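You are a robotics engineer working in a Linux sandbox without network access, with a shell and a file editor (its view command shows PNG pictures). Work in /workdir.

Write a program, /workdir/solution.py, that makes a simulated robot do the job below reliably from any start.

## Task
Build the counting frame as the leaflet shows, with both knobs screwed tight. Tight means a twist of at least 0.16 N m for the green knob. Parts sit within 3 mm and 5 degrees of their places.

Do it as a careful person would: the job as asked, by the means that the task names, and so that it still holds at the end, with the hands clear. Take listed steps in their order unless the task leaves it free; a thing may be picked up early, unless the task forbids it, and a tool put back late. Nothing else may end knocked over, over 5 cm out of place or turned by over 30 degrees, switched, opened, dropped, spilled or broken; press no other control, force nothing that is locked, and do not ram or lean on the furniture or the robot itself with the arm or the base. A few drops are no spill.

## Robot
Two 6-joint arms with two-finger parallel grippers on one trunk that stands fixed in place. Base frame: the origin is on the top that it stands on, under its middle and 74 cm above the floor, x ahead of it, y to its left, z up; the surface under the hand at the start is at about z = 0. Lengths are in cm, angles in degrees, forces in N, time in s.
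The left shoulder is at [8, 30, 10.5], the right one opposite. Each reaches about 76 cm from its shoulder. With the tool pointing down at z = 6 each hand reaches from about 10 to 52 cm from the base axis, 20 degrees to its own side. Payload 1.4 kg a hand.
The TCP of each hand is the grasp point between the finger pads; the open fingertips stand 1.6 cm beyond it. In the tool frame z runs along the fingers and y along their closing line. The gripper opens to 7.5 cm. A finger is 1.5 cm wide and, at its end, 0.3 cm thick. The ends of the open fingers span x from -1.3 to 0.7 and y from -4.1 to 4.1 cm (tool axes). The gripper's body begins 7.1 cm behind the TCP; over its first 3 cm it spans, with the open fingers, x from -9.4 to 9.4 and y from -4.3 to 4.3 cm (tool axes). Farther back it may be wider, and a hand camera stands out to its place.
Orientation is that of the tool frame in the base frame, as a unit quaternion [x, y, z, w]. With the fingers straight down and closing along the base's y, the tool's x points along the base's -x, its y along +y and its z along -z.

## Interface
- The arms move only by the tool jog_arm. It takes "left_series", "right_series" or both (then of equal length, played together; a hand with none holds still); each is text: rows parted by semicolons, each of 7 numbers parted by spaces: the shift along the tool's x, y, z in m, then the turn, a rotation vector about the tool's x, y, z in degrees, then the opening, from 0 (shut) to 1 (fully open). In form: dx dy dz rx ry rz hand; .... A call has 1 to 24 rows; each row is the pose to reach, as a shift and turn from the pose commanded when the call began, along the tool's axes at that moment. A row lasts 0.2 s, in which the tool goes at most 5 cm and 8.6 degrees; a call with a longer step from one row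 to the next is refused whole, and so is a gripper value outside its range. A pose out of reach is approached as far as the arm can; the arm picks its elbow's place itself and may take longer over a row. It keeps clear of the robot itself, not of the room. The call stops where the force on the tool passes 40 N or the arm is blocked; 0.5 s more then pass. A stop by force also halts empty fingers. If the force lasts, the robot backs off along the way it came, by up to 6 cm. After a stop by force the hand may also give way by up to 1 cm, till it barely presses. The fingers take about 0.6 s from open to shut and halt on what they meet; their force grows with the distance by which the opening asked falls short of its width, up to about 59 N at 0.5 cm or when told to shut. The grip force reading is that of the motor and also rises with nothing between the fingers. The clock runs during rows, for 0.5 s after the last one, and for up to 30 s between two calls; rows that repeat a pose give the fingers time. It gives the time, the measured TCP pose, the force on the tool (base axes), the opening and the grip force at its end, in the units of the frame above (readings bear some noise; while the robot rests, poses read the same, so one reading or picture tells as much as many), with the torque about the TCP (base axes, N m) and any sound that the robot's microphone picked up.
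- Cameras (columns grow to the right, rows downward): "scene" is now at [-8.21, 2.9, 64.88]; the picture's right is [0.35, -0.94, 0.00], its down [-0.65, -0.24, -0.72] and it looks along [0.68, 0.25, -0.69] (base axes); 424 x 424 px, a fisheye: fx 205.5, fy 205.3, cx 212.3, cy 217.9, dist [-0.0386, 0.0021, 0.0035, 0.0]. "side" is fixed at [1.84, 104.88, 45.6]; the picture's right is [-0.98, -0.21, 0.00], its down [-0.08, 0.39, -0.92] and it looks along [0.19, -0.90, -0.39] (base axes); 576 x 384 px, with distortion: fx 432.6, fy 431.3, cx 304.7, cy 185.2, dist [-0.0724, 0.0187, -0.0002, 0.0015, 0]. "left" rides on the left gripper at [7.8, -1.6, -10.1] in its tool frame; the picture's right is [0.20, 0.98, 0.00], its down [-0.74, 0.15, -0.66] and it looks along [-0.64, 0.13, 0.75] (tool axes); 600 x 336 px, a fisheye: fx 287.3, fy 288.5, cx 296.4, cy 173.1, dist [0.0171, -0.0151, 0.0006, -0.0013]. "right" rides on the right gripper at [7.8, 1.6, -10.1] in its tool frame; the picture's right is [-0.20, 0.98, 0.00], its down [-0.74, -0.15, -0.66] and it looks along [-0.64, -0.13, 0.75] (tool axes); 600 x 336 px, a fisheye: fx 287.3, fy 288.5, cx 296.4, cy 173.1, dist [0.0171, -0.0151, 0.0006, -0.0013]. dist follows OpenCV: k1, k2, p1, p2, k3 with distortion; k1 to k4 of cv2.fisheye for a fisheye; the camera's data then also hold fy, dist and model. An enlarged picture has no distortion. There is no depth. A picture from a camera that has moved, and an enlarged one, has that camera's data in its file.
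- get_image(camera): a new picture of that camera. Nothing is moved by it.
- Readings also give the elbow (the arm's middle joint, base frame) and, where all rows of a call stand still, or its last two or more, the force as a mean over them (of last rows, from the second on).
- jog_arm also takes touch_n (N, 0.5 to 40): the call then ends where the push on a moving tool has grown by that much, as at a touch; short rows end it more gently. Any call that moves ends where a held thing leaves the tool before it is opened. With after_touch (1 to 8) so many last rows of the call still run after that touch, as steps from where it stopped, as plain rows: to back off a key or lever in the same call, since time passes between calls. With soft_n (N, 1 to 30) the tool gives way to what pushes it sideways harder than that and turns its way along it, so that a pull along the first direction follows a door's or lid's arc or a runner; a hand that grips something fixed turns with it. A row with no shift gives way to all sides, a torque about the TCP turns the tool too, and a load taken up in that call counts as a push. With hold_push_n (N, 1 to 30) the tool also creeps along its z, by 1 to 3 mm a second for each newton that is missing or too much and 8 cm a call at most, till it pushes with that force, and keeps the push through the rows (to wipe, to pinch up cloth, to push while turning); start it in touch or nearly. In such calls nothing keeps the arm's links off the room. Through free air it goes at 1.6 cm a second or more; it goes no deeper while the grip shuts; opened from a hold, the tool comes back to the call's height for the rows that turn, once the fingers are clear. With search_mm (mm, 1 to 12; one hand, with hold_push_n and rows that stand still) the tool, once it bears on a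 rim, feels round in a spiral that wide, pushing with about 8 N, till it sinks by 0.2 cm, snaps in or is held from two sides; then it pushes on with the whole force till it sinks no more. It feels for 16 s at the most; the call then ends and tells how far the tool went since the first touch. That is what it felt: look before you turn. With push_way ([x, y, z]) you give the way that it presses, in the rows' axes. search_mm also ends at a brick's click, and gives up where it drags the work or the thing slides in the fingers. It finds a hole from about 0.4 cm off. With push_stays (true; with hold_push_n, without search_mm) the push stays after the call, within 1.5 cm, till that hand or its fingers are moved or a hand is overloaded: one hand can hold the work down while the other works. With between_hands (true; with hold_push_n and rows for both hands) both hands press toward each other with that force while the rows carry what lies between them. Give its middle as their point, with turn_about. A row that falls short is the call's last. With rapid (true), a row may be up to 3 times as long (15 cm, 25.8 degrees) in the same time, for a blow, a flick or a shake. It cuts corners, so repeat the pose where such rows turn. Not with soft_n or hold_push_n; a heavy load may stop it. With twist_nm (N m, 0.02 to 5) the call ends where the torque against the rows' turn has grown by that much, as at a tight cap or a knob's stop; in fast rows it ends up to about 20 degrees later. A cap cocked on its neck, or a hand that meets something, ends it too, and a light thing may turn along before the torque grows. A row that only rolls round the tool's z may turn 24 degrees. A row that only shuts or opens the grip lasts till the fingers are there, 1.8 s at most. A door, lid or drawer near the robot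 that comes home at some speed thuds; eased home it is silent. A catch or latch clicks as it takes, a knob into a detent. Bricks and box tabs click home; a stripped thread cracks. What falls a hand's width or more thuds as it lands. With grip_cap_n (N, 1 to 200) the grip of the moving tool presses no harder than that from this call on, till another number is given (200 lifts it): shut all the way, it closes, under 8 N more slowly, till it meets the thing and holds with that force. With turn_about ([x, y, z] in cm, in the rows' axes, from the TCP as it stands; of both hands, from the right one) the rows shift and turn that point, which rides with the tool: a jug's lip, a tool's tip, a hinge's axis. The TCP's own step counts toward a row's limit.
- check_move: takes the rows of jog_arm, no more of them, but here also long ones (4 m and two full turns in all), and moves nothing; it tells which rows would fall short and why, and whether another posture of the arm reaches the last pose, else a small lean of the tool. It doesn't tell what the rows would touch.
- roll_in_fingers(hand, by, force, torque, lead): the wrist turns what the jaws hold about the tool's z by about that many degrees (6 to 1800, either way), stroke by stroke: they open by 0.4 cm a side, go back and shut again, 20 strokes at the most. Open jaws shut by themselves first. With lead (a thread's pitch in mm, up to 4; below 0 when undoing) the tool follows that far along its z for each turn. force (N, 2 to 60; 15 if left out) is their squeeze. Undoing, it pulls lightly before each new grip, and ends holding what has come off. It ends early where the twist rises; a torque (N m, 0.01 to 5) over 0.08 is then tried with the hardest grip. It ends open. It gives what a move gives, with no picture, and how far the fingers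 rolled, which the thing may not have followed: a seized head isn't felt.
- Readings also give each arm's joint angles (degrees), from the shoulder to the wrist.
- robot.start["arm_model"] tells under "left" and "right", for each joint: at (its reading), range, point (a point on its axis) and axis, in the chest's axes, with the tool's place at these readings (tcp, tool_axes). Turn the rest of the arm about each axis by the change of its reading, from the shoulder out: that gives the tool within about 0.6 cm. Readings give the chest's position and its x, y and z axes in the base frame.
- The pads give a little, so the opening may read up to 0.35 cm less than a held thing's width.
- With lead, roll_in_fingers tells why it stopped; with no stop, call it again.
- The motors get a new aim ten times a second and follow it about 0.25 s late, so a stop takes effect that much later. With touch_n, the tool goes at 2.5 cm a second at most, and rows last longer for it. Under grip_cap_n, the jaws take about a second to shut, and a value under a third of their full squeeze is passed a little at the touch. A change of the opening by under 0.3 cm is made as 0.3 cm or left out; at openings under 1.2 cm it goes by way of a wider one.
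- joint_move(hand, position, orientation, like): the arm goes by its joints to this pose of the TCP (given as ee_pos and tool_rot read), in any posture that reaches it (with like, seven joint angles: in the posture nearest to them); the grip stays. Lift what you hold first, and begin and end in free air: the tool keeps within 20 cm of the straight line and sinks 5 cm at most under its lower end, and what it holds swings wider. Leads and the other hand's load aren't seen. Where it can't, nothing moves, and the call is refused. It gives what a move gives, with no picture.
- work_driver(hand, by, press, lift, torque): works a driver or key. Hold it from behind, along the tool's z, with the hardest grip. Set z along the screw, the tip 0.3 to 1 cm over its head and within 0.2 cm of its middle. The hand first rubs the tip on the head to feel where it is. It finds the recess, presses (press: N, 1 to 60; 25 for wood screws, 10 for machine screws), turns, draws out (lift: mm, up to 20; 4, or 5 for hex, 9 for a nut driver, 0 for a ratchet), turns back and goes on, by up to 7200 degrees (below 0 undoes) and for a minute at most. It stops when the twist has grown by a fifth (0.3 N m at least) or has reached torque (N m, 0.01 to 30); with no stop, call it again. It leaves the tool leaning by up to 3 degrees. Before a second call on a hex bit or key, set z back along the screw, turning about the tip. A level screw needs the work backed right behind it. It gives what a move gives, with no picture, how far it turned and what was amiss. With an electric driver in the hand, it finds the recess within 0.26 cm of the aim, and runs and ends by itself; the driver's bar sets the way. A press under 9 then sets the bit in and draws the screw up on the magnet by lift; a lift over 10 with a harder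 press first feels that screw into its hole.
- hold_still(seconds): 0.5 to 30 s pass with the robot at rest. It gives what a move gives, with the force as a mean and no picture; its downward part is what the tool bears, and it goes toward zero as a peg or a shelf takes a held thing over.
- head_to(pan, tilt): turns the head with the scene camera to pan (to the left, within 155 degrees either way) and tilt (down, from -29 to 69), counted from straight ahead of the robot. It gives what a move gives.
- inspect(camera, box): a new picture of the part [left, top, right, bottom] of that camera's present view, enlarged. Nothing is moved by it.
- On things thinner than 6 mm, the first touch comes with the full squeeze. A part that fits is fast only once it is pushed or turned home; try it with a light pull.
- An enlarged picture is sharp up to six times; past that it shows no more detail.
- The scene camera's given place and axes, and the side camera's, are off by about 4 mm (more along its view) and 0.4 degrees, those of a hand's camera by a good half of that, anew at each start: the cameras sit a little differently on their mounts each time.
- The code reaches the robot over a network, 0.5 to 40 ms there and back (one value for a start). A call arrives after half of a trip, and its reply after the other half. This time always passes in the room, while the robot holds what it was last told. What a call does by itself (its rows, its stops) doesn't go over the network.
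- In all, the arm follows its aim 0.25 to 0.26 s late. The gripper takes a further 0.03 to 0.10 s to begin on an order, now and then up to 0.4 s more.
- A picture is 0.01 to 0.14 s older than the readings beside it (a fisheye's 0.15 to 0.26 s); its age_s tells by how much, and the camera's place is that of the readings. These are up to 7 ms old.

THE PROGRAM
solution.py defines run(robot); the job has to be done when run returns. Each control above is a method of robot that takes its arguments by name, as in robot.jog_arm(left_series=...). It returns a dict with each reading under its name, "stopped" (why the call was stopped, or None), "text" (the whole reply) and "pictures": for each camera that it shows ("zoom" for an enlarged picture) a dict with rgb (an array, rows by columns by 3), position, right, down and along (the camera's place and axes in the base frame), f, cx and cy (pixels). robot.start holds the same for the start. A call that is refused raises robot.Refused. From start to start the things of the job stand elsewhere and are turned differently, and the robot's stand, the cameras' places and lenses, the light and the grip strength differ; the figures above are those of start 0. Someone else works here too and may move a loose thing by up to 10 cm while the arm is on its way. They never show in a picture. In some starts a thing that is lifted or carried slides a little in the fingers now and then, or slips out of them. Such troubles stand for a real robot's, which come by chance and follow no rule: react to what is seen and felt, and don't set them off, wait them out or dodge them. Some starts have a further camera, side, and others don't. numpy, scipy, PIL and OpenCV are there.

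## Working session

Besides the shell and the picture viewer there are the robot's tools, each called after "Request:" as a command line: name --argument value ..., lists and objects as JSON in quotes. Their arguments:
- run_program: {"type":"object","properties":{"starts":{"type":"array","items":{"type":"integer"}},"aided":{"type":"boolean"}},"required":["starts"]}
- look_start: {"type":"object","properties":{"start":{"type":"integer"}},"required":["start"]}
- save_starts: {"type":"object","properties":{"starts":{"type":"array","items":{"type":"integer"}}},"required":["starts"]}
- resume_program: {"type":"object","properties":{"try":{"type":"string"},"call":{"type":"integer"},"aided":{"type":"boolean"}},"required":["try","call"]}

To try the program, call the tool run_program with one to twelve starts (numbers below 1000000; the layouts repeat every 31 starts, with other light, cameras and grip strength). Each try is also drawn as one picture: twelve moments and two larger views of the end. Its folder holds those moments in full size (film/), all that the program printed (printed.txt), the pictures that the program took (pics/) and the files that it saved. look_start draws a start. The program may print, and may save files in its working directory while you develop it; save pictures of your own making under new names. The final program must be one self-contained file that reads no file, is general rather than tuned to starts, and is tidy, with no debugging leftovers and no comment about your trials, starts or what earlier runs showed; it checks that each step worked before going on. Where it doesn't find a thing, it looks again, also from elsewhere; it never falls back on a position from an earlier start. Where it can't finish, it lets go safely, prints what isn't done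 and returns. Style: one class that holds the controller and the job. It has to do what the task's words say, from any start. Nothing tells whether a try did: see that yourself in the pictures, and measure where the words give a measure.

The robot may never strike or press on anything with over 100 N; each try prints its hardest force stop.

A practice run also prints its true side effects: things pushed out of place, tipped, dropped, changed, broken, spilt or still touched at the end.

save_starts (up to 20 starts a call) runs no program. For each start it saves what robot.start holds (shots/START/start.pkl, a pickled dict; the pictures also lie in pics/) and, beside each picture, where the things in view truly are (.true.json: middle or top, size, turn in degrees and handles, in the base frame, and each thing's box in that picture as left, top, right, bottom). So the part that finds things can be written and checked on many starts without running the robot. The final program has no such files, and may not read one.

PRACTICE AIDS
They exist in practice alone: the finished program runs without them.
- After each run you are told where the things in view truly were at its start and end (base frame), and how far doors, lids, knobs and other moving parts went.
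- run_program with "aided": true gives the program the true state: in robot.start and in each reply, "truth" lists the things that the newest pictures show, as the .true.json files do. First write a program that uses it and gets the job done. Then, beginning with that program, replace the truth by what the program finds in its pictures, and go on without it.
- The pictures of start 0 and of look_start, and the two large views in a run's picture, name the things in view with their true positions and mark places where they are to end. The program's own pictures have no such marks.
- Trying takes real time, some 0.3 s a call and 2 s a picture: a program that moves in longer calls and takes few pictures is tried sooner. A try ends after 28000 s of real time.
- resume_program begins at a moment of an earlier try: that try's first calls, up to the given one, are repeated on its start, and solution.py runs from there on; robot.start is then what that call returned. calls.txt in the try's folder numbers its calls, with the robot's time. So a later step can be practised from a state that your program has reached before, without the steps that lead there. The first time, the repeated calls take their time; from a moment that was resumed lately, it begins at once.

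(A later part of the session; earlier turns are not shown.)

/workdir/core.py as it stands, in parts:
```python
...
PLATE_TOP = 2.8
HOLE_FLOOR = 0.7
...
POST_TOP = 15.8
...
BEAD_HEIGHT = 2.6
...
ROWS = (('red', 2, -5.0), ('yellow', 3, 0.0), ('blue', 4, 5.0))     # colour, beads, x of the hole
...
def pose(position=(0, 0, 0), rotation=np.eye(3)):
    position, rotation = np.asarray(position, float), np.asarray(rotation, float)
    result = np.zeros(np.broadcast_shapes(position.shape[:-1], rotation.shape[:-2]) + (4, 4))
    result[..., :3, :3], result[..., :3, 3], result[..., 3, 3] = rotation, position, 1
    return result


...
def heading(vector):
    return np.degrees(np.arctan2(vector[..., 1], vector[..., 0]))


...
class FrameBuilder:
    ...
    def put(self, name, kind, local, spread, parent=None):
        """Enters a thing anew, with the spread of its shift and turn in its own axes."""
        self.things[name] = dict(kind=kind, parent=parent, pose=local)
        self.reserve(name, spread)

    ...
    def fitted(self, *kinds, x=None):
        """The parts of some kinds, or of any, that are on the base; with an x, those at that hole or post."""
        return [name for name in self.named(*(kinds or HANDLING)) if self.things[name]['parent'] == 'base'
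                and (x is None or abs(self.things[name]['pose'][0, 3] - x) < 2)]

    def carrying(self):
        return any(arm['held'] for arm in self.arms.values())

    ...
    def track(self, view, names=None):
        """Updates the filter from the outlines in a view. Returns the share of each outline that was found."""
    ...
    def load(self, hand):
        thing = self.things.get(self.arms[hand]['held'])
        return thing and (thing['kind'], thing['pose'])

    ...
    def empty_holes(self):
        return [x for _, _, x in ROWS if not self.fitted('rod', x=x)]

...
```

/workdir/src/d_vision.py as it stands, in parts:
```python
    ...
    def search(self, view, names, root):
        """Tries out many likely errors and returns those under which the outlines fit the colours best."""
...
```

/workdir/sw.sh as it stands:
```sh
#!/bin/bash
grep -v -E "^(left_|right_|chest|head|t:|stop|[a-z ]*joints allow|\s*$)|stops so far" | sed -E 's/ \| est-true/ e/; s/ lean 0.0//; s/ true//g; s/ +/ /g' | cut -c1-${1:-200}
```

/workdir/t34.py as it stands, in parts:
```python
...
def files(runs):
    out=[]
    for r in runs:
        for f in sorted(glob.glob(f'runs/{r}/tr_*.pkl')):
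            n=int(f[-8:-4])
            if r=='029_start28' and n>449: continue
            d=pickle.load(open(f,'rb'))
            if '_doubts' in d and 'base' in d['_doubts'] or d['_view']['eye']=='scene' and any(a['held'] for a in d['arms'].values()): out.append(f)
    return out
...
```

```bash
cd /workdir; for r in runs/028_start10 runs/028_start3 runs/029_start17 runs/029_start28 runs/029_start4; do echo $r; n=$(grep -m1 "Looking again" $r/printed.txt | sed -E 's/.*the (.*) is not.*/\1/'); grep -B5 -m1 "Looking again" $r/printed.txt | ./sw.sh 150; awk '/Looking again/{f=1} f&&/SURVEY/{g=1} g&&/==/{exit} g' $r/printed.txt | grep -E "${n% *}" | ./sw.sh 100; done; grep -c "Looking" runs/022_start0/printed.txt; for r in runs/022_start0 runs/028_start{10,3} runs/029_*; do echo $r; grep -E "confirm" $r/printed.txt | python3 -c "
import sys,re
for l in sys.stdin:
    m=re.search(r\"\['(\w+ ?\d?)'(, 'base')?\] ([\d.]+)/(\d+)[^|]*\| ([\d.]+)/(\d+)\",l)
    if m and m.group(1)!='base' and float(m.group(5))>float(m.group(3))+.15: print('   ',l.strip()[:150])
" | head -8; done
```

```text
runs/028_start10
 done blue 2: [22.4, -1.1, 9.3] yaw -162.0 tilt 0 e [ 0.14 -0. -0. ]
== thread_bead('blue', 5.0) real 588: call 381 t=590.6
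APPROACH left blue 4 [39.24 25.64 2.56] tilt 20
 [382] travel left [0.1 0.12 0.17] rot [-0. -0.3 0.4] [ 6. 2. 115. 41. 86. -6.] 2.4
 [383] confirm left ['blue 4'] 0.00/33 | 0.00/33 [0. 0. 0.]
Looking again: the blue 4 is not where it was.
 blue 1: [22.4, -1.1, 4.1] yaw -127.0 tilt 0 e [ 0.1 0.04 -0.03]
 blue 2: [22.4, -1.1, 9.3] yaw -162.0 tilt 0 e [ 0.14 0.03 -0. ]
 blue 3: [22.4, -1.1, 6.7] yaw -162.0 tilt 0 e [ 0.14 0.05 -0.01]
 blue 4: [34.5, 30.2, 1.8] yaw -78.0 tilt 0 e [0.1 0.15 0. ]
runs/028_start3
 done blue 4: [28.4, -8.0, 9.3] yaw -167.0 tilt 0 e [-0.23 -0.15 -0.01]
== thread_bead('blue', 5.0) real 515: call 329 t=501.0
APPROACH left blue 2 [25.63 31.4 2.49] tilt 27
 [331] travel left [ 0.23 -0.06 0.32] rot [-0. -0.9 -0.3] [ 5. -34. 142. 49. 104. 29.] 3.2
 [332] confirm left ['blue 2'] 0.00/33 | 0.00/33 [0. 0. 0.]
Looking again: the blue 2 is not where it was.
 blue 1: [28.5, -8.0, 4.1] yaw 179.0 tilt 0 e [-0.19 -0.09 -0.02]
 blue 3: [28.4, -8.0, 6.7] yaw -167.0 tilt 0 e [-0.11 -0.17 -0.02]
 blue 4: [28.4, -8.0, 9.3] yaw -167.0 tilt 0 e [-0.11 -0.14 -0.02]
 blue 2: [34.8, 34.4, 1.8] yaw -107.0 tilt 0 e [-0. -0.03 0. ]
runs/029_start17
 done blue 3: [7.1, -7.1, 6.7] yaw 112.0 tilt 0 e [-0.27 -0.08 -0.01]
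== thread_bead('blue', 5.0) real 512: call 338 t=566.7
APPROACH left blue 2 [40.27 32.55 2.49] tilt 27
 [340] travel left [0.04 0.19 0.18] rot [-0. -0.3 0.9] [ -3. 1. 118. 36. 94. 12.] 3.6
 [341] confirm left ['blue 2'] 0.00/32 | 0.02/28 [0. 0. 0.]
Looking again: the blue 2 is not where it was.
 blue 1: [7.1, -7.2, 4.1] yaw 143.0 tilt 0 e [-0.43 -0.15 -0.02]
 blue 3: [7.1, -7.1, 6.7] yaw 112.0 tilt 0 e [-0.35 -0.14 -0.01]
 blue 2: [33.6, 28.9, 1.8] yaw -119.0 tilt 0 e [-0.09 -0.19 0. ]
 blue 4: [43.6, 38.7, 1.8] yaw -113.0 tilt 0 e [-0.06 -0.11 0. ]
runs/029_start28
 done yellow 2: [16.1, 11.0, 4.1] yaw 134.0 tilt 0 e [ 0.22 0.31 -0. ]
== thread_bead('yellow', 0.0) real 368: call 235 t=381.1
APPROACH left yellow 3 [31.61 59.02 2.49] tilt 27
 [237] travel left [-0.04 0.1 0.08] rot [-0.2 0.2 -0.5] [-49. 7. 112. 34. 87. -7.] 3.5
 [238] confirm left ['yellow 3'] 0.00/33 | 0.00/33 [0. 0. 0.]
Looking again: the yellow 3 is not where it was.
 yellow 2: [16.1, 11.0, 4.1] yaw 134.0 tilt 0 e [ 0.29 0.29 -0. ]
 yellow 1: [34.2, 45.0, 1.8] yaw -106.0 tilt 0 e [0.53 0.38 0. ]
 yellow 3: [29.2, 51.9, 1.8] yaw -122.0 tilt 0 e [0.52 0.38 0. ]
runs/029_start4
 done rod 3: [24.2, 19.9, 8.7] yaw -64.0 tilt 0 e [-0.02 0.04 -0. ] lean 0.2
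== thread_bead('red', -5.0) real 227: call 138 t=228.8
APPROACH left red 1 [25.91 50.01 2.49] tilt 27
 [139] travel left [0.07 0.15 0.28] rot [ 0.1 -0.5 0. ] [-50. -18. 133. 36. 83. -21.] 2.0
 [140] confirm left ['red 1'] 0.00/32 | 0.07/27 [0. 0. 0.]
Looking again: the red 1 is not where it was.
 red 1: [31.0, 52.1, 1.8] yaw -129.0 tilt 0 e [-0.03 0.2 0. ]
 red 2: [35.0, 53.8, 1.8] yaw -112.0 tilt 0 e [-0.03 0.23 0. ]
1
runs/022_start0
runs/028_start10
    [362] confirm left ['blue 2', 'base'] 0.08/30 0.66/105 | 0.70/31 0.66/105 | 0.08/30 0.66/105 [ 0.14  0.14 -0.3 ] [-0.05 -0.06 -0.  ]
runs/028_start3
runs/029_start1
    [83] confirm right ['rod 3'] 0.08/72 | 0.73/57 [-1.12  0.36  0.02]
runs/029_start17
runs/029_start28
    [69] confirm left ['rod 3'] 0.46/53 | 0.67/51 [-0.32  0.11  0.02]
    [466] confirm right ['rail', 'base'] 0.32/87 0.00/0 | 0.66/92 0.00/0 | 0.32/87 0.00/0 [ 0.04  0.02 -0.01] [-0. -0. -0.]
    [490] confirm right ['rail', 'base'] 0.26/91 0.00/0 | 0.76/84 0.00/0 | 0.26/91 0.00/0 [-0.1  -0.03  0.01] [-0.  0.  0.]
    [500] confirm right ['rail', 'base'] 0.36/86 0.00/0 | 0.74/84 0.00/0 | 0.36/86 0.00/0 [-0.05 -0.    0.06] [0. 0. 0.]
    [533] confirm right ['rail', 'base'] 0.25/86 0.00/0 | 0.66/100 0.00/0 | 0.26/86 0.00/0 [0.28 0.14 0.04] [-0.  0.  0.]
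    [549] confirm right ['rail', 'base'] 0.19/100 0.00/0 | 0.65/96 0.00/0 | 0.19/100 0.00/0 [ 0.27  0.1  -0.31] [-0.  0. -0.]
    [569] confirm right ['rail', 'base'] 0.30/101 0.00/0 | 0.61/107 0.00/0 | 0.30/101 0.00/0 [-0.    0.05  0.05] [-0. -0. -0.]
    [583] confirm right ['rail', 'base'] 0.27/108 0.00/0 | 0.54/108 0.00/0 | 0.27/108 0.00/0 [-0.08 -0.03 -0.02] [-0.  0. -0.]
runs/029_start4
```

```bash
cd /workdir; cat > t36.py <<'E'
import sys,glob,pickle,numpy as np,core as C
from t34 import load
from core import *
res={}
for r in sys.argv[1:]:
    fs=sorted(glob.glob(f'runs/{r}/tr_*.pkl')); k=0
    for f in fs:
        d=pickle.load(open(f,'rb'))
        if d['_view']['eye']!='scene' or 'base' not in d['things'] or not 500<d['_view']['focal'][0]<900: continue
        k+=1
        if k>6 and k%3: continue
        b,v=load(C,f); real=b.fitted(); ph=[]
        for x in b.empty_holes()[1 if b.carrying() else 0:]: b.put(f'ph rod {x}','rod',pose([x,0,HOLE_FLOOR]),[.03,.03,.03,.7,.7,0],'base'); ph.append(f'ph rod {x}')
        for c,n,x in ROWS:
            if len(b.fitted(c))<n: b.put('ph '+c,c,pose([x,0,PLATE_TOP+(len(b.fitted(c))+.5)*BEAD_HEIGHT]),[.1,.1,.05,0,0,0],'base'); ph.append('ph '+c)
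        if not b.fitted('rail') and b.things['rail']['parent'] is None and k%2: b.put('ph rail','rail',pose([0,0,POST_TOP]),[.03,.03,.05,0,0,.2],'base'); ph.append('ph rail')
        if b.fitted('rail') and not b.fitted('knob',x=9.8) and not b.carrying(): b.put('ph knob','knob',pose([9.8,0,19.3]),[.03,.03,.05,0,0,0],'base'); ph.append('ph knob')
        sup=b.track(v)
        for n in real+ph:
            s,c=sup.get(n,(0,0))
            if c>=12: res.setdefault((b.things[n]['kind'],n in ph),[]).append((round(s,2),c,f[5:]))
for k in sorted(res): a=sorted(res[k]); print(k,len(a),np.percentile([x[0] for x in a],[0,10,50,90,100]).round(2),a[-2:] if k[1] else a[:2])
E
export OMP_NUM_THREADS=1 OPENBLAS_NUM_THREADS=1; (python3 t36.py 029_start1 029_start4 028_start3 > /tmp/o1 & python3 t36.py 029_start17 028_start10 022_start0 >/tmp/o2; wait); cat /tmp/o1; echo; cat /tmp/o2
```

```text
('blue', False) 32 [0.48 0.5  0.64 0.81 0.88] [(0.48, 15, '029_start1/tr_0478.pkl'), (0.49, 13, '028_start3/tr_0394.pkl')]
('blue', True) 7 [0. 0. 0. 0. 0.] [(0.0, 20, '029_start4/tr_0042.pkl'), (0.0, 22, '029_start1/tr_0080.pkl')]
('knob', True) 4 [0. 0. 0. 0. 0.] [(0.0, 15, '029_start4/tr_0041.pkl'), (0.0, 15, '029_start4/tr_0152.pkl')]
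('rail', False) 1 [0.65 0.65 0.65 0.65 0.65] [(0.65, 289, '029_start1/tr_0478.pkl')]
('rail', True) 4 [0.03 0.03 0.04 0.05 0.05] [(0.04, 240, '029_start1/tr_0058.pkl'), (0.05, 150, '029_start4/tr_0021.pkl')]
('red', False) 16 [0.61 0.66 0.71 0.82 0.82] [(0.61, 23, '028_start3/tr_0387.pkl'), (0.64, 21, '029_start4/tr_0433.pkl')]
('red', True) 7 [0. 0. 0. 0. 0.] [(0.0, 20, '029_start4/tr_0022.pkl'), (0.0, 21, '029_start1/tr_0080.pkl')]
('rod', False) 18 [0.6  0.65 0.77 0.89 0.91] [(0.6, 13, '029_start4/tr_0152.pkl'), (0.64, 14, '029_start4/tr_0152.pkl')]
('rod', True) 18 [0.   0.   0.01 0.04 0.06] [(0.05, 19, '029_start1/tr_0058.pkl'), (0.06, 13, '029_start4/tr_0041.pkl')]
('yellow', False) 24 [0.52 0.58 0.68 0.93 0.95] [(0.52, 16, '029_start4/tr_0433.pkl'), (0.58, 12, '028_start3/tr_0398.pkl')]
('yellow', True) 7 [0. 0. 0. 0. 0.] [(0.0, 20, '029_start4/tr_0042.pkl'), (0.0, 22, '029_start1/tr_0080.pkl')]

('blue', False) 29 [0.47 0.49 0.61 0.77 0.8 ] [(0.47, 13, '022_start0/tr_0486.pkl'), (0.47, 16, '028_start10/tr_0521.pkl')]
('blue', True) 4 [0. 0. 0. 0. 0.] [(0.0, 21, '029_start17/tr_0044.pkl'), (0.0, 22, '022_start0/tr_0057.pkl')]
('knob', True) 1 [0. 0. 0. 0. 0.] [(0.0, 27, '022_start0/tr_0057.pkl')]
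('rail', False) 2 [0.66 0.66 0.68 0.69 0.69] [(0.66, 209, '029_start17/tr_0505.pkl'), (0.69, 280, '028_start10/tr_0521.pkl')]
('rail', True) 1 [0.01 0.01 0.01 0.01 0.01] [(0.01, 294, '022_start0/tr_0057.pkl')]
('red', False) 15 [0.57 0.6  0.67 0.87 0.88] [(0.57, 14, '029_start17/tr_0453.pkl'), (0.6, 20, '022_start0/tr_0477.pkl')]
('red', True) 4 [0. 0. 0. 0. 0.] [(0.0, 21, '028_start10/tr_0021.pkl'), (0.0, 22, '022_start0/tr_0057.pkl')]
('rod', False) 14 [0.76 0.78 0.82 0.87 0.89] [(0.76, 20, '028_start10/tr_0447.pkl'), (0.78, 20, '028_start10/tr_0459.pkl')]
('rod', True) 12 [0.02 0.02 0.06 0.09 0.11] [(0.09, 25, '029_start17/tr_0018.pkl'), (0.11, 26, '029_start17/tr_0044.pkl')]
('yellow', False) 22 [0.54 0.55 0.66 0.95 0.96] [(0.54, 14, '022_start0/tr_0477.pkl'), (0.55, 14, '022_start0/tr_0482.pkl')]
('yellow', True) 4 [0. 0. 0. 0. 0.] [(0.0, 21, '028_start10/tr_0021.pkl'), (0.0, 22, '022_start0/tr_0057.pkl')]
```

```bash
cd /workdir; for r in runs/028_start3 runs/028_start10; do echo $r; grep -E "swing (3|6|10)|== (tight|start_k|fit_rail)" $r/printed.txt | sed -E 's/F \[([^]]*)\] z [0-9.]+ true \[[^]]*, ([0-9.]+)\] yaw ([-0-9.]+) tilt [0-9]+ \| est-true \[[^]]*\] lean [0-9.]+ true/F[\1] kz \2 kyaw \3 base/; s/ tilt 0//; s/ +/ /g; s/ 0 True//' | awk '{k=$(NF-4) $(NF-3) $NF; if (k!=p || $3==10) print; p=k}' | cut -c1-140; done; for r in runs/028_start{3,10} runs/029_start{1,4,17}; do awk '/==/{s=$2} /nod short/{n=1;next} n&&/glide/&&s~/fit_r/{print s,$0} {n=0}' $r/printed.txt | ./sw.sh 100; done
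```

```text
runs/028_start3
== fit_rail() real 577: call 370 t=560.6
== start_knob(-9.8,) real 636: call 404 t=620.0
 [438] swing 3 [ -9. -93.] M [0.13, -0.06, 0.09] F[-5.5, 0.1, -1.3] kz 19.3 kyaw -168.0 base [29.0, -3.1, 9.3] yaw -96.0 
== tighten(-9.8,) real 714: call 444 t=695.4
 [453] swing 6 [ -1. -99.] M [0.03, -0.21, 0.07] F[-5.7, 0.3, 1.3] kz 19.2 kyaw 77.0 base [29.1, -3.1, 9.3] yaw -96.0 
 [459] swing 6 [ 0. -105.] M [0.06, -0.22, 0.11] F[-5.8, 0.6, 1.7] kz 19.2 kyaw -43.0 base [29.1, -3.0, 9.3] yaw -96.0 
 [465] swing 6 [ 0. -105.] M [0.08, -0.11, 0.12] F[-5.7, -0.2, 1.6] kz 19.2 kyaw -162.0 base [29.2, -3.0, 9.3] yaw -96.0 
 [477] swing 6 [ 1. -104.] M [0.06, -0.15, 0.09] F[-5.5, 0.1, 1.5] kz 19.1 kyaw -43.0 base [29.3, -3.0, 9.3] yaw -96.0 
 [483] swing 6 [ 1. -104.] M [0.03, -0.26, 0.07] F[-6.3, 0.8, 0.2] kz 19.1 kyaw -163.0 base [29.4, -3.0, 9.3] yaw -96.0 
 [495] swing 6 [ 1. -104.] M [0.03, -0.14, 0.1] F[-5.5, 0.9, 1.8] kz 19.0 kyaw -43.0 base [29.5, -3.0, 9.3] yaw -96.0 
 [501] swing 6 [ 1. -104.] M [0.05, -0.2, 0.11] F[-5.8, 0.3, 2.1] kz 19.0 kyaw -163.0 base [29.6, -2.9, 9.3] yaw -96.0 
 [507] swing 6 [ 1. -104.] M [0.01, -0.05, 0.09] F[-4.8, 1.6, 1.6] kz 18.9 kyaw 77.0 base [29.6, -2.9, 9.3] yaw -97.0 
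 [513] swing 6 [ 1. -104.] M [0.07, -0.17, 0.08] F[-4.0, 0.8, 2.2] kz 18.9 kyaw -42.0 base [29.6, -2.9, 9.3] yaw -96.0 
 [519] swing 6 [ 1. -104.] M [0.05, -0.04, 0.14] F[-5.0, 0.7, 1.7] kz 18.9 kyaw -162.0 base [29.7, -2.9, 9.3] yaw -96.0 
 [531] swing 6 [ 1. -104.] M [-0.08, -0.24, 0.06] F[-5.9, 0.6, 0.4] kz 18.8 kyaw -42.0 base [29.8, -2.9, 9.3] yaw -96.0 
 [537] swing 6 [ 1. -104.] M [0.06, -0.21, 0.06] F[-4.6, -0.5, 2.3] kz 18.8 kyaw -162.0 base [29.9, -2.8, 9.3] yaw -96.0 
 [549] swing 6 [ 2. -70.] M [-0.03, -0.05, 0.11] F[-3.1, 0.7, 2.2] kz 18.7 kyaw -7.0 base [30.0, -2.8, 9.3] yaw -96.0 
 [550] swing 10 [-76. -88.] M [0.04, -0.15, 0.12] F[-3.2, 0.7, 6.5] kz 18.7 kyaw -25.0 base [30.0, -2.8, 9.3] yaw -96.0 
 [551] swing 10 [ -93. -104.] M [0.08, -0.01, 0.12] F[-3.1, -0.3, 6.1] kz 18.7 kyaw -42.0 base [30.0, -2.8, 9.3] yaw -96.0 
 [557] swing 10 [11. -1.] M [0.14, -0.02, 0.12] F[1.1, -3.0, 11.8] kz 18.7 kyaw -60.0 base [30.0, -2.8, 9.3] yaw -96.0 
 [558] swing 10 [ -7. -19.] M [0.2, -0.11, 0.08] F[-0.1, -4.0, 11.4] kz 18.7 kyaw -78.0 base [30.0, -2.8, 9.3] yaw -96.0 
 [559] swing 10 [-25. -37.] M [0.11, -0.07, 0.27] F[1.6, -3.6, 12.0] kz 18.7 kyaw -95.0 base [30.0, -2.8, 9.3] yaw -96.0 
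 [560] swing 10 [-42. -46.] M [-0.04, 0.0, 0.33] F[0.2, -2.2, 11.0] kz 18.7 kyaw -103.0 base [30.0, -2.8, 9.3] yaw -96.0 
 [561] swing 10 [-51. -55.] M [-0.02, -0.14, 0.27] F[-3.6, 0.6, 6.7] kz 18.7 kyaw -107.0 base [30.0, -2.8, 9.3] yaw -96.0 
 [562] swing 10 [-60. -64.] M [-0.11, -0.12, 0.38] F[-3.4, 0.3, 5.4] kz 18.7 kyaw -108.0 base [30.0, -2.8, 9.3] yaw -96.0 
== start_knob(9.8,) real 1017: call 567 t=865.1
 [599] swing 3 [ 73. -17.] M [0.11, 0.1, 0.12] F[-1.2, -4.5, -1.7] kz 19.3 kyaw 164.0 base [30.0, -2.8, 9.3] yaw -96.0 
== tighten(9.8,) real 1085: call 605 t=931.0
 [614] swing 6 [ 75. -23.] M [0.01, 0.08, 0.07] F[-0.1, -4.7, 1.2] kz 19.2 kyaw 51.0 base [30.0, -2.8, 9.3] yaw -96.0 
 [704] swing 6 [ 82. -23.] M [-0.03, 0.13, 0.09] F[0.4, -4.4, 1.9] kz 18.8 kyaw 81.0 base [30.0, -2.9, 9.3] yaw -96.0 
 [716] swing 10 [91. 79.] M [0.03, 0.07, 0.13] F[3.5, 0.0, 11.3] kz 18.7 kyaw -57.0 base [30.0, -2.9, 9.3] yaw -96.0 
 [717] swing 10 [73. 61.] M [0.17, -0.02, 0.12] F[2.3, -0.4, 10.4] kz 18.7 kyaw -75.0 base [30.0, -2.9, 9.3] yaw -96.0 
 [718] swing 10 [55. 43.] M [-0.04, -0.03, 0.12] F[4.0, 0.1, 10.6] kz 18.7 kyaw -93.0 base [30.0, -2.9, 9.3] yaw -96.0 
 [719] swing 10 [37. 25.] M [0.16, 0.02, 0.22] F[0.7, -3.3, 6.0] kz 18.7 kyaw -111.0 base [30.0, -2.9, 9.3] yaw -96.0 
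 [720] swing 10 [21. 16.] M [0.1, -0.08, 0.29] F[-0.6, -4.0, 5.9] kz 18.7 kyaw -119.0 base [30.0, -2.9, 9.3] yaw -96.0 
 [721] swing 10 [12. 7.] M [0.2, -0.16, 0.33] F[0.0, -4.4, 5.2] kz 18.7 kyaw -127.0 base [30.0, -2.9, 9.3] yaw -96.0 
 [722] swing 10 [ 3. -2.] M [0.16, -0.09, 0.5] F[0.7, -5.4, 5.3] kz 18.7 kyaw -135.0 base [30.0, -2.9, 9.3] yaw -96.0 
runs/028_start10
== fit_rail() real 667: call 431 t=665.3
== start_knob(-9.8,) real 721: call 465 t=726.9
 [516] swing 3 [ -48. -126.] M [-0.05, -0.15, 0.11] F[-5.4, 7.5, -4.3] kz 19.3 kyaw 21.0 base [20.2, -5.6, 9.3] yaw 62.0 
== tighten(-9.8,) real 830: call 526 t=838.4
 [537] swing 6 [ -39. -132.] M [0.03, 0.0, 0.14] F[-3.4, 4.3, 3.0] kz 19.2 kyaw -86.0 base [20.2, -5.6, 9.3] yaw 62.0 
 [543] swing 6 [ -39. -132.] M [0.03, 0.01, 0.1] F[-4.0, 6.7, 1.7] kz 19.2 kyaw 165.0 base [20.1, -5.6, 9.3] yaw 62.0 
 [579] swing 6 [ -40. -138.] M [0.09, -0.12, 0.08] F[-4.4, 5.2, 2.4] kz 19.0 kyaw -156.0 base [20.1, -5.7, 9.3] yaw 62.0 
 [585] swing 6 [ -40. -138.] M [-0.02, -0.06, 0.13] F[-5.9, 6.7, 0.8] kz 19.0 kyaw 89.0 base [20.0, -5.7, 9.3] yaw 62.0 
 [615] swing 6 [ -40. -138.] M [0.2, -0.03, 0.11] F[-4.6, 5.5, 0.8] kz 18.8 kyaw -121.0 base [20.0, -5.7, 9.3] yaw 61.0 
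 [627] swing 6 [ -40. -138.] M [0.14, -0.06, 0.11] F[-4.4, 6.5, 1.4] kz 18.8 kyaw 10.0 base [19.9, -5.7, 9.3] yaw 61.0 
 [633] swing 6 [ -40. -138.] M [0.12, -0.04, 0.11] F[-4.4, 5.7, 0.7] kz 18.7 kyaw -103.0 base [19.9, -5.7, 9.3] yaw 62.0 
 [639] swing 6 [ -40. -104.] M [-0.01, -0.01, 0.06] F[-2.5, 4.2, 2.4] kz 18.7 kyaw 178.0 base [19.9, -5.7, 9.3] yaw 61.0 
 [640] swing 10 [-110. -122.] M [0.03, -0.06, 0.09] F[-4.1, 4.7, 5.8] kz 18.7 kyaw 160.0 base [19.9, -5.7, 9.3] yaw 61.0 
 [641] swing 10 [-127. -138.] M [0.11, -0.01, 0.11] F[-4.3, 3.6, 6.1] kz 18.7 kyaw 144.0 base [19.9, -5.7, 9.3] yaw 61.0 
 [647] swing 10 [-30. -42.] M [-0.05, -0.11, 0.15] F[-1.0, -4.4, 10.3] kz 18.7 kyaw 126.0 base [19.9, -5.7, 9.3] yaw 61.0 
 [648] swing 10 [-48. -60.] M [-0.12, 0.0, 0.18] F[-1.0, -5.1, 9.2] kz 18.7 kyaw 108.0 base [19.9, -5.7, 9.3] yaw 61.0 
 [649] swing 10 [-66. -78.] M [0.05, 0.04, 0.22] F[-0.6, -6.4, 10.2] kz 18.7 kyaw 91.0 base [19.9, -5.7, 9.3] yaw 61.0 
 [650] swing 10 [-83. -87.] M [-0.17, -0.07, 0.33] F[-2.8, 3.9, 6.3] kz 18.7 kyaw 82.0 base [19.9, -5.7, 9.3] yaw 61.0 
 [651] swing 10 [-92. -96.] M [-0.25, -0.17, 0.45] F[-3.7, 4.0, 6.9] kz 18.7 kyaw 73.0 base [19.9, -5.7, 9.3] yaw 61.0 
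== start_knob(9.8,) real 1145: call 656 t=1024.4
 [715] swing 3 [ -19. -109.] M [-0.16, -0.15, 0.09] F[-3.1, 1.6, -0.7] kz 19.3 kyaw -153.0 base [19.9, -5.7, 9.3] yaw 61.0 
== tighten(9.8,) real 1258: call 721 t=1160.3
 [730] swing 6 [ -11. -116.] M [-0.15, -0.23, 0.1] F[-5.5, 2.0, 0.7] kz 19.2 kyaw 85.0 base [19.9, -5.7, 9.3] yaw 61.0 
 [760] swing 6 [ -10. -115.] M [-0.02, -0.07, 0.1] F[-4.3, 1.5, 2.2] kz 19.1 kyaw -160.0 base [20.0, -5.7, 9.3] yaw 61.0 
 [826] swing 6 [-10. -69.] M [-0.1, 0.01, 0.11] F[-3.5, 2.2, 2.2] kz 18.7 kyaw 6.0 base [20.1, -5.7, 9.3] yaw 61.0 
 [827] swing 10 [-75. -87.] M [0.07, -0.02, 0.1] F[-3.6, 0.1, 8.0] kz 18.7 kyaw -12.0 base [20.1, -5.7, 9.3] yaw 61.0 
 [828] swing 10 [ -93. -105.] M [-0.05, -0.11, 0.15] F[-3.4, 1.2, 6.8] kz 18.7 kyaw -30.0 base [20.1, -5.7, 9.3] yaw 61.0 
 [829] swing 10 [-110. -115.] M [-0.13, -0.13, 0.1] F[-4.5, 1.5, 4.5] kz 18.7 kyaw -41.0 base [20.1, -5.7, 9.3] yaw 61.0 
 [835] swing 10 [ -1. -13.] M [0.07, -0.25, 0.17] F[-2.4, -3.2, 10.9] kz 18.7 kyaw -58.0 base [20.1, -5.7, 9.3] yaw 61.0 
 [836] swing 10 [-19. -31.] M [0.03, -0.16, 0.31] F[-1.4, -3.7, 11.1] kz 18.7 kyaw -75.0 base [20.1, -5.7, 9.3] yaw 61.0 
 [837] swing 10 [-36. -40.] M [0.11, -0.06, 0.36] F[-0.7, -4.5, 10.9] kz 18.7 kyaw -84.0 base [20.1, -5.7, 9.3] yaw 61.0 
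 [838] swing 10 [-45. -49.] M [0.13, 0.05, 0.48] F[0.2, -4.8, 12.5] kz 18.7 kyaw -91.0 base [20.1, -5.7, 9.3] yaw 61.0 
fit_rod(-5.0,) [44] glide [-0.02 0.03 0.2 ] rot [ 0.2 -0.1 0.1] F [4.2, 5.2, 3.1]
fit_rod(0.0,) [78] glide [-0.03 0.04 0.16] rot [ 0.3 -0.2 0.1] F [3.5, 3.2, 2.4]
fit_rod(5.0,) [106] glide [0.04 0.05 0.15] rot [ 0.2 -0.2 -0. ] F [4.4, 4.0, 2.5]
fit_rail() [400] glide [0.04 0.07 0.36] rot [ 0.2 -0.3 -0.1] F [4.4, 4.8, 5.4]
fit_rod(-5.0,) [51] glide [0.07 0.04 0.21] rot [-0.1 -0. 0. ] F [2.1, 2.8, 4.0]
fit_rod(0.0,) [79] glide [0.08 0.02 0.19] rot [ 0. -0. 0.] F [0.7, 4.5, 2.6]
fit_rod(5.0,) [106] glide [0.09 0. 0.17] rot [-0. -0. -0.1] F [2.8, 5.8, 2.8]
fit_rail() [461] glide [0. 0.09 0.33] rot [-0. -0.1 0.2] F [0.8, 3.9, 4.1]
fit_rod(-5.0,) [122] glide [ 0.02 -0.04 0.25] rot [ 0.2 -0.2 0.1] F [2.6, 8.7, 2.2]
fit_rod(0.0,) [151] glide [-0.05 -0.01 0.18] rot [0.2 0.1 0.1] F [1.7, 7.3, 4.9]
fit_rod(5.0,) [177] glide [-0.06 -0.06 0.12] rot [-0. 0.2 -0.1] F [0.5, -3.8, 3.2]
fit_rail() [456] glide [-0.02 0.08 0.39] rot [ 0.5 -0.1 0.2] F [1.2, 7.9, 4.5]
fit_rod(-5.0,) [85] glide [-0.08 -0. 0.3 ] rot [ 0.1 -0.5 0.1] F [1.8, 2.4, 3.2]
fit_rod(0.0,) [108] glide [-0.01 0.01 0.26] rot [ 0.1 -0.2 0. ] F [0.8, -0.4, 2.8]
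fit_rod(5.0,) [135] glide [-0.04 0.01 0.22] rot [ 0.1 -0.1 -0.1] F [3.5, 1.0, 2.9]
fit_rail() [442] glide [0.04 0.01 0.42] rot [ 0.8 -0.3 -0. ] F [2.5, 5.0, 1.4]
fit_rod(-5.0,) [73] glide [0.04 0.06 0.11] rot [-0.1 -0. 0.1] F [1.5, 4.0, 2.5]
fit_rod(0.0,) [95] glide [-0.05 0.1 0.07] rot [-0.2 -0. -0. ] F [0.6, 4.2, 3.1]
fit_rod(5.0,) [125] glide [-0.04 0.04 0.07] rot [ 0.1 0. -0. ] F [1.6, 2.2, 3.2]
fit_rail() [467] glide [0.02 0.02 0.25] rot [ 0.2 0. -0. ] F [-1.9, 4.4, 4.9]
```

```bash
cd /workdir; cat > t37.py <<'E'
import pickle,sys,numpy as np
from core import *
np.set_printoptions(precision=2,suppress=True,linewidth=170)
log=pickle.load(open(f'runs/{sys.argv[1]}/log.pkl','rb')); h=sys.argv[2]
for n,name,k,r in log:
    if int(sys.argv[3])<=n<=int(sys.argv[4]) and name=='jog_arm':
        R=Rotation.from_quat(r[h+'_tool_rot']).as_matrix(); kn=[t for t in r.get('truth',[]) if 'knob' in t['name'] and t['centre'][2]>15]
        print(n,f"az {heading(R[:,1])-90:.1f}",'w',r[h+'_gripper_width'],'gf',r[h+'_grip_force'],'M',r[h+'_torque'],'F',r[h+'_wrist_force'],r[h+'_joint angles'],[(t['centre'],t['yaw']) for t in kn][-1:],r[h+'_ee_pos'])
E
python3 t37.py 028_start3 left 549 564; python3 t37.py 028_start3 right 715 724
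```

```text
549 az -71.7 w 2.69 gf 59.0 M [-0.03, -0.05, 0.11] F [-3.1, 0.7, 2.2] [35.8, -3.8, 0.0, 95.2, 58.9, 70.4, -30.8] [([31.0, 6.9, 18.7], -7.0)] [31.12, 7.63, 19.67]
550 az -89.8 w 2.69 gf 59.1 M [0.04, -0.15, 0.12] F [-3.2, 0.7, 6.5] [32.9, 1.8, 0.0, 88.7, 68.3, 61.2, -51.5] [([31.0, 6.9, 18.7], -25.0)] [31.29, 7.67, 19.65]
551 az -105.7 w 2.69 gf 59.3 M [0.08, -0.01, 0.12] F [-3.1, -0.3, 6.1] [31.3, 8.4, 0.0, 80.6, 79.6, 55.9, -71.0] [([31.0, 6.9, 18.7], -42.0)] [31.55, 7.57, 19.68]
552 az -105.8 w 2.69 gf 59.3 M [0.15, 0.15, 0.06] F [4.3, -4.4, 2.3] [31.3, 8.2, 0.0, 80.7, 79.3, 55.5, -71.1] [([31.0, 6.9, 18.7], -42.0)] [31.51, 7.47, 19.88]
553 az -105.8 w 4.58 gf 0.1 M [0.12, 0.04, 0.04] F [4.0, -3.6, 3.2] [31.3, 8.1, 0.0, 80.7, 79.1, 55.5, -71.2] [([31.0, 6.9, 18.7], -42.0)] [31.62, 7.45, 19.91]
554 az 14.1 w 4.58 gf 0.0 M [-0.08, 0.04, -0.07] F [-2.1, 5.9, -4.7] [52.1, 7.0, 0.0, 81.9, 77.8, 120.2, 62.2] [([31.0, 6.9, 18.7], -42.0)] [30.24, 6.95, 19.63]
556 az 14.4 w 2.69 gf 59.1 M [-0.11, 0.03, -0.07] F [-1.3, 5.2, -0.4] [52.2, 7.3, 0.0, 81.4, 78.2, 120.3, 62.7] [([31.0, 7.0, 18.7], -41.0)] [30.25, 6.91, 19.67]
557 az -4.1 w 2.69 gf 58.8 M [0.14, -0.02, 0.12] F [1.1, -3.0, 11.8] [50.1, 0.1, 0.0, 90.5, 65.7, 113.8, 40.6] [([31.0, 7.0, 18.7], -60.0)] [30.33, 7.23, 19.54]
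558 az -22.3 w 2.69 gf 59.1 M [0.2, -0.11, 0.08] F [-0.1, -4.0, 11.4] [46.9, -4.8, 0.0, 96.3, 57.6, 103.8, 20.6] [([31.0, 7.0, 18.7], -78.0)] [30.46, 7.42, 19.54]
559 az -39.7 w 2.69 gf 58.5 M [0.11, -0.07, 0.27] F [1.6, -3.6, 12.0] [43.0, -7.1, 0.0, 98.9, 53.9, 92.1, 2.7] [([31.0, 7.0, 18.7], -95.0)] [30.65, 7.58, 19.58]
560 az -47.9 w 2.69 gf 59.4 M [-0.04, 0.0, 0.33] F [0.2, -2.2, 11.0] [40.9, -7.2, 0.0, 99.1, 53.7, 86.0, -5.8] [([31.0, 7.0, 18.7], -103.0)] [30.77, 7.63, 19.59]
561 az -57.1 w 2.67 gf 59.2 M [-0.02, -0.14, 0.27] F [-3.6, 0.6, 6.7] [38.8, -5.8, 0.0, 97.5, 55.7, 79.7, -15.3] [([31.0, 7.0, 18.7], -107.0)] [30.85, 7.7, 19.54]
562 az -65.5 w 2.6 gf 58.7 M [-0.11, -0.12, 0.38] F [-3.4, 0.3, 5.4] [36.8, -4.5, 0.0, 96.2, 57.5, 73.9, -24.2] [([31.0, 7.0, 18.7], -108.0)] [30.96, 7.69, 19.52]
563 az -65.9 w 2.6 gf 59.3 M [0.16, 0.1, 0.3] F [2.6, -5.1, 3.9] [36.6, -4.8, 0.0, 96.4, 57.0, 73.4, -24.6] [([31.0, 7.0, 18.7], -108.0)] [31.06, 7.62, 19.7]
564 az -67.0 w 4.62 gf 0.0 M [0.07, 0.02, 0.09] F [1.1, -2.6, 2.2] [36.6, -5.3, 0.0, 96.6, 56.6, 73.1, -25.6] [([31.0, 7.0, 18.7], -108.0)] [31.1, 7.59, 19.88]
715 az -264.0 w 2.62 gf 58.6 M [-0.01, -0.13, -0.07] F [-4.3, 0.0, -1.3] [24.4, -2.6, 0.0, 92.3, 80.1, 58.0, -68.2] [([28.9, -12.6, 18.7], -39.0)] [29.16, -13.67, 19.41]
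716 az 77.3 w 2.62 gf 59.2 M [0.03, 0.07, 0.13] F [3.5, 0.0, 11.3] [26.6, -9.9, 0.0, 100.0, 68.2, 64.2, -45.4] [([28.9, -12.6, 18.7], -57.0)] [28.95, -13.56, 19.28]
717 az 59.2 w 2.62 gf 58.3 M [0.17, -0.02, 0.12] F [2.3, -0.4, 10.4] [30.2, -15.0, 0.0, 105.0, 60.3, 74.1, -24.6] [([28.9, -12.6, 18.7], -75.0)] [28.84, -13.49, 19.32]
718 az 41.3 w 2.6 gf 58.3 M [-0.04, -0.03, 0.12] F [4.0, 0.1, 10.6] [34.9, -17.8, 0.0, 107.6, 56.3, 86.4, -5.2] [([28.9, -12.6, 18.7], -93.0)] [28.74, -13.33, 19.35]
719 az 23.0 w 2.6 gf 59.0 M [0.16, 0.02, 0.22] F [0.7, -3.3, 6.0] [40.4, -16.8, 0.0, 106.4, 57.7, 100.1, 14.2] [([28.9, -12.6, 18.7], -111.0)] [28.64, -13.15, 19.45]
720 az 14.8 w 2.6 gf 58.9 M [0.1, -0.08, 0.29] F [-0.6, -4.0, 5.9] [42.6, -15.5, 0.0, 105.2, 59.6, 105.8, 23.2] [([28.9, -12.6, 18.7], -119.0)] [28.65, -13.08, 19.48]
721 az 6.4 w 2.62 gf 59.1 M [0.2, -0.16, 0.33] F [0.0, -4.4, 5.2] [44.8, -13.6, 0.0, 103.4, 62.4, 111.5, 32.7] [([28.9, -12.6, 18.7], -127.0)] [28.65, -12.96, 19.53]
722 az -2.0 w 2.62 gf 58.6 M [0.16, -0.09, 0.5] F [0.7, -5.4, 5.3] [46.7, -11.1, 0.0, 100.9, 66.3, 116.5, 42.6] [([28.9, -12.6, 18.7], -135.0)] [28.66, -12.87, 19.58]
723 az -2.7 w 2.62 gf 58.8 M [-0.2, 0.14, 0.19] F [3.4, 3.3, 3.3] [46.7, -11.1, 0.0, 100.8, 66.1, 116.8, 43.2] [([28.9, -12.6, 18.7], -135.0)] [28.8, -12.85, 19.69]
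724 az -3.8 w 4.62 gf 0.1 M [-0.11, 0.04, 0.06] F [2.5, 1.4, 2.1] [46.7, -11.6, 0.0, 100.8, 66.0, 116.8, 44.6] [([28.9, -12.6, 18.7], -135.0)] [28.79, -12.75, 19.94]
```

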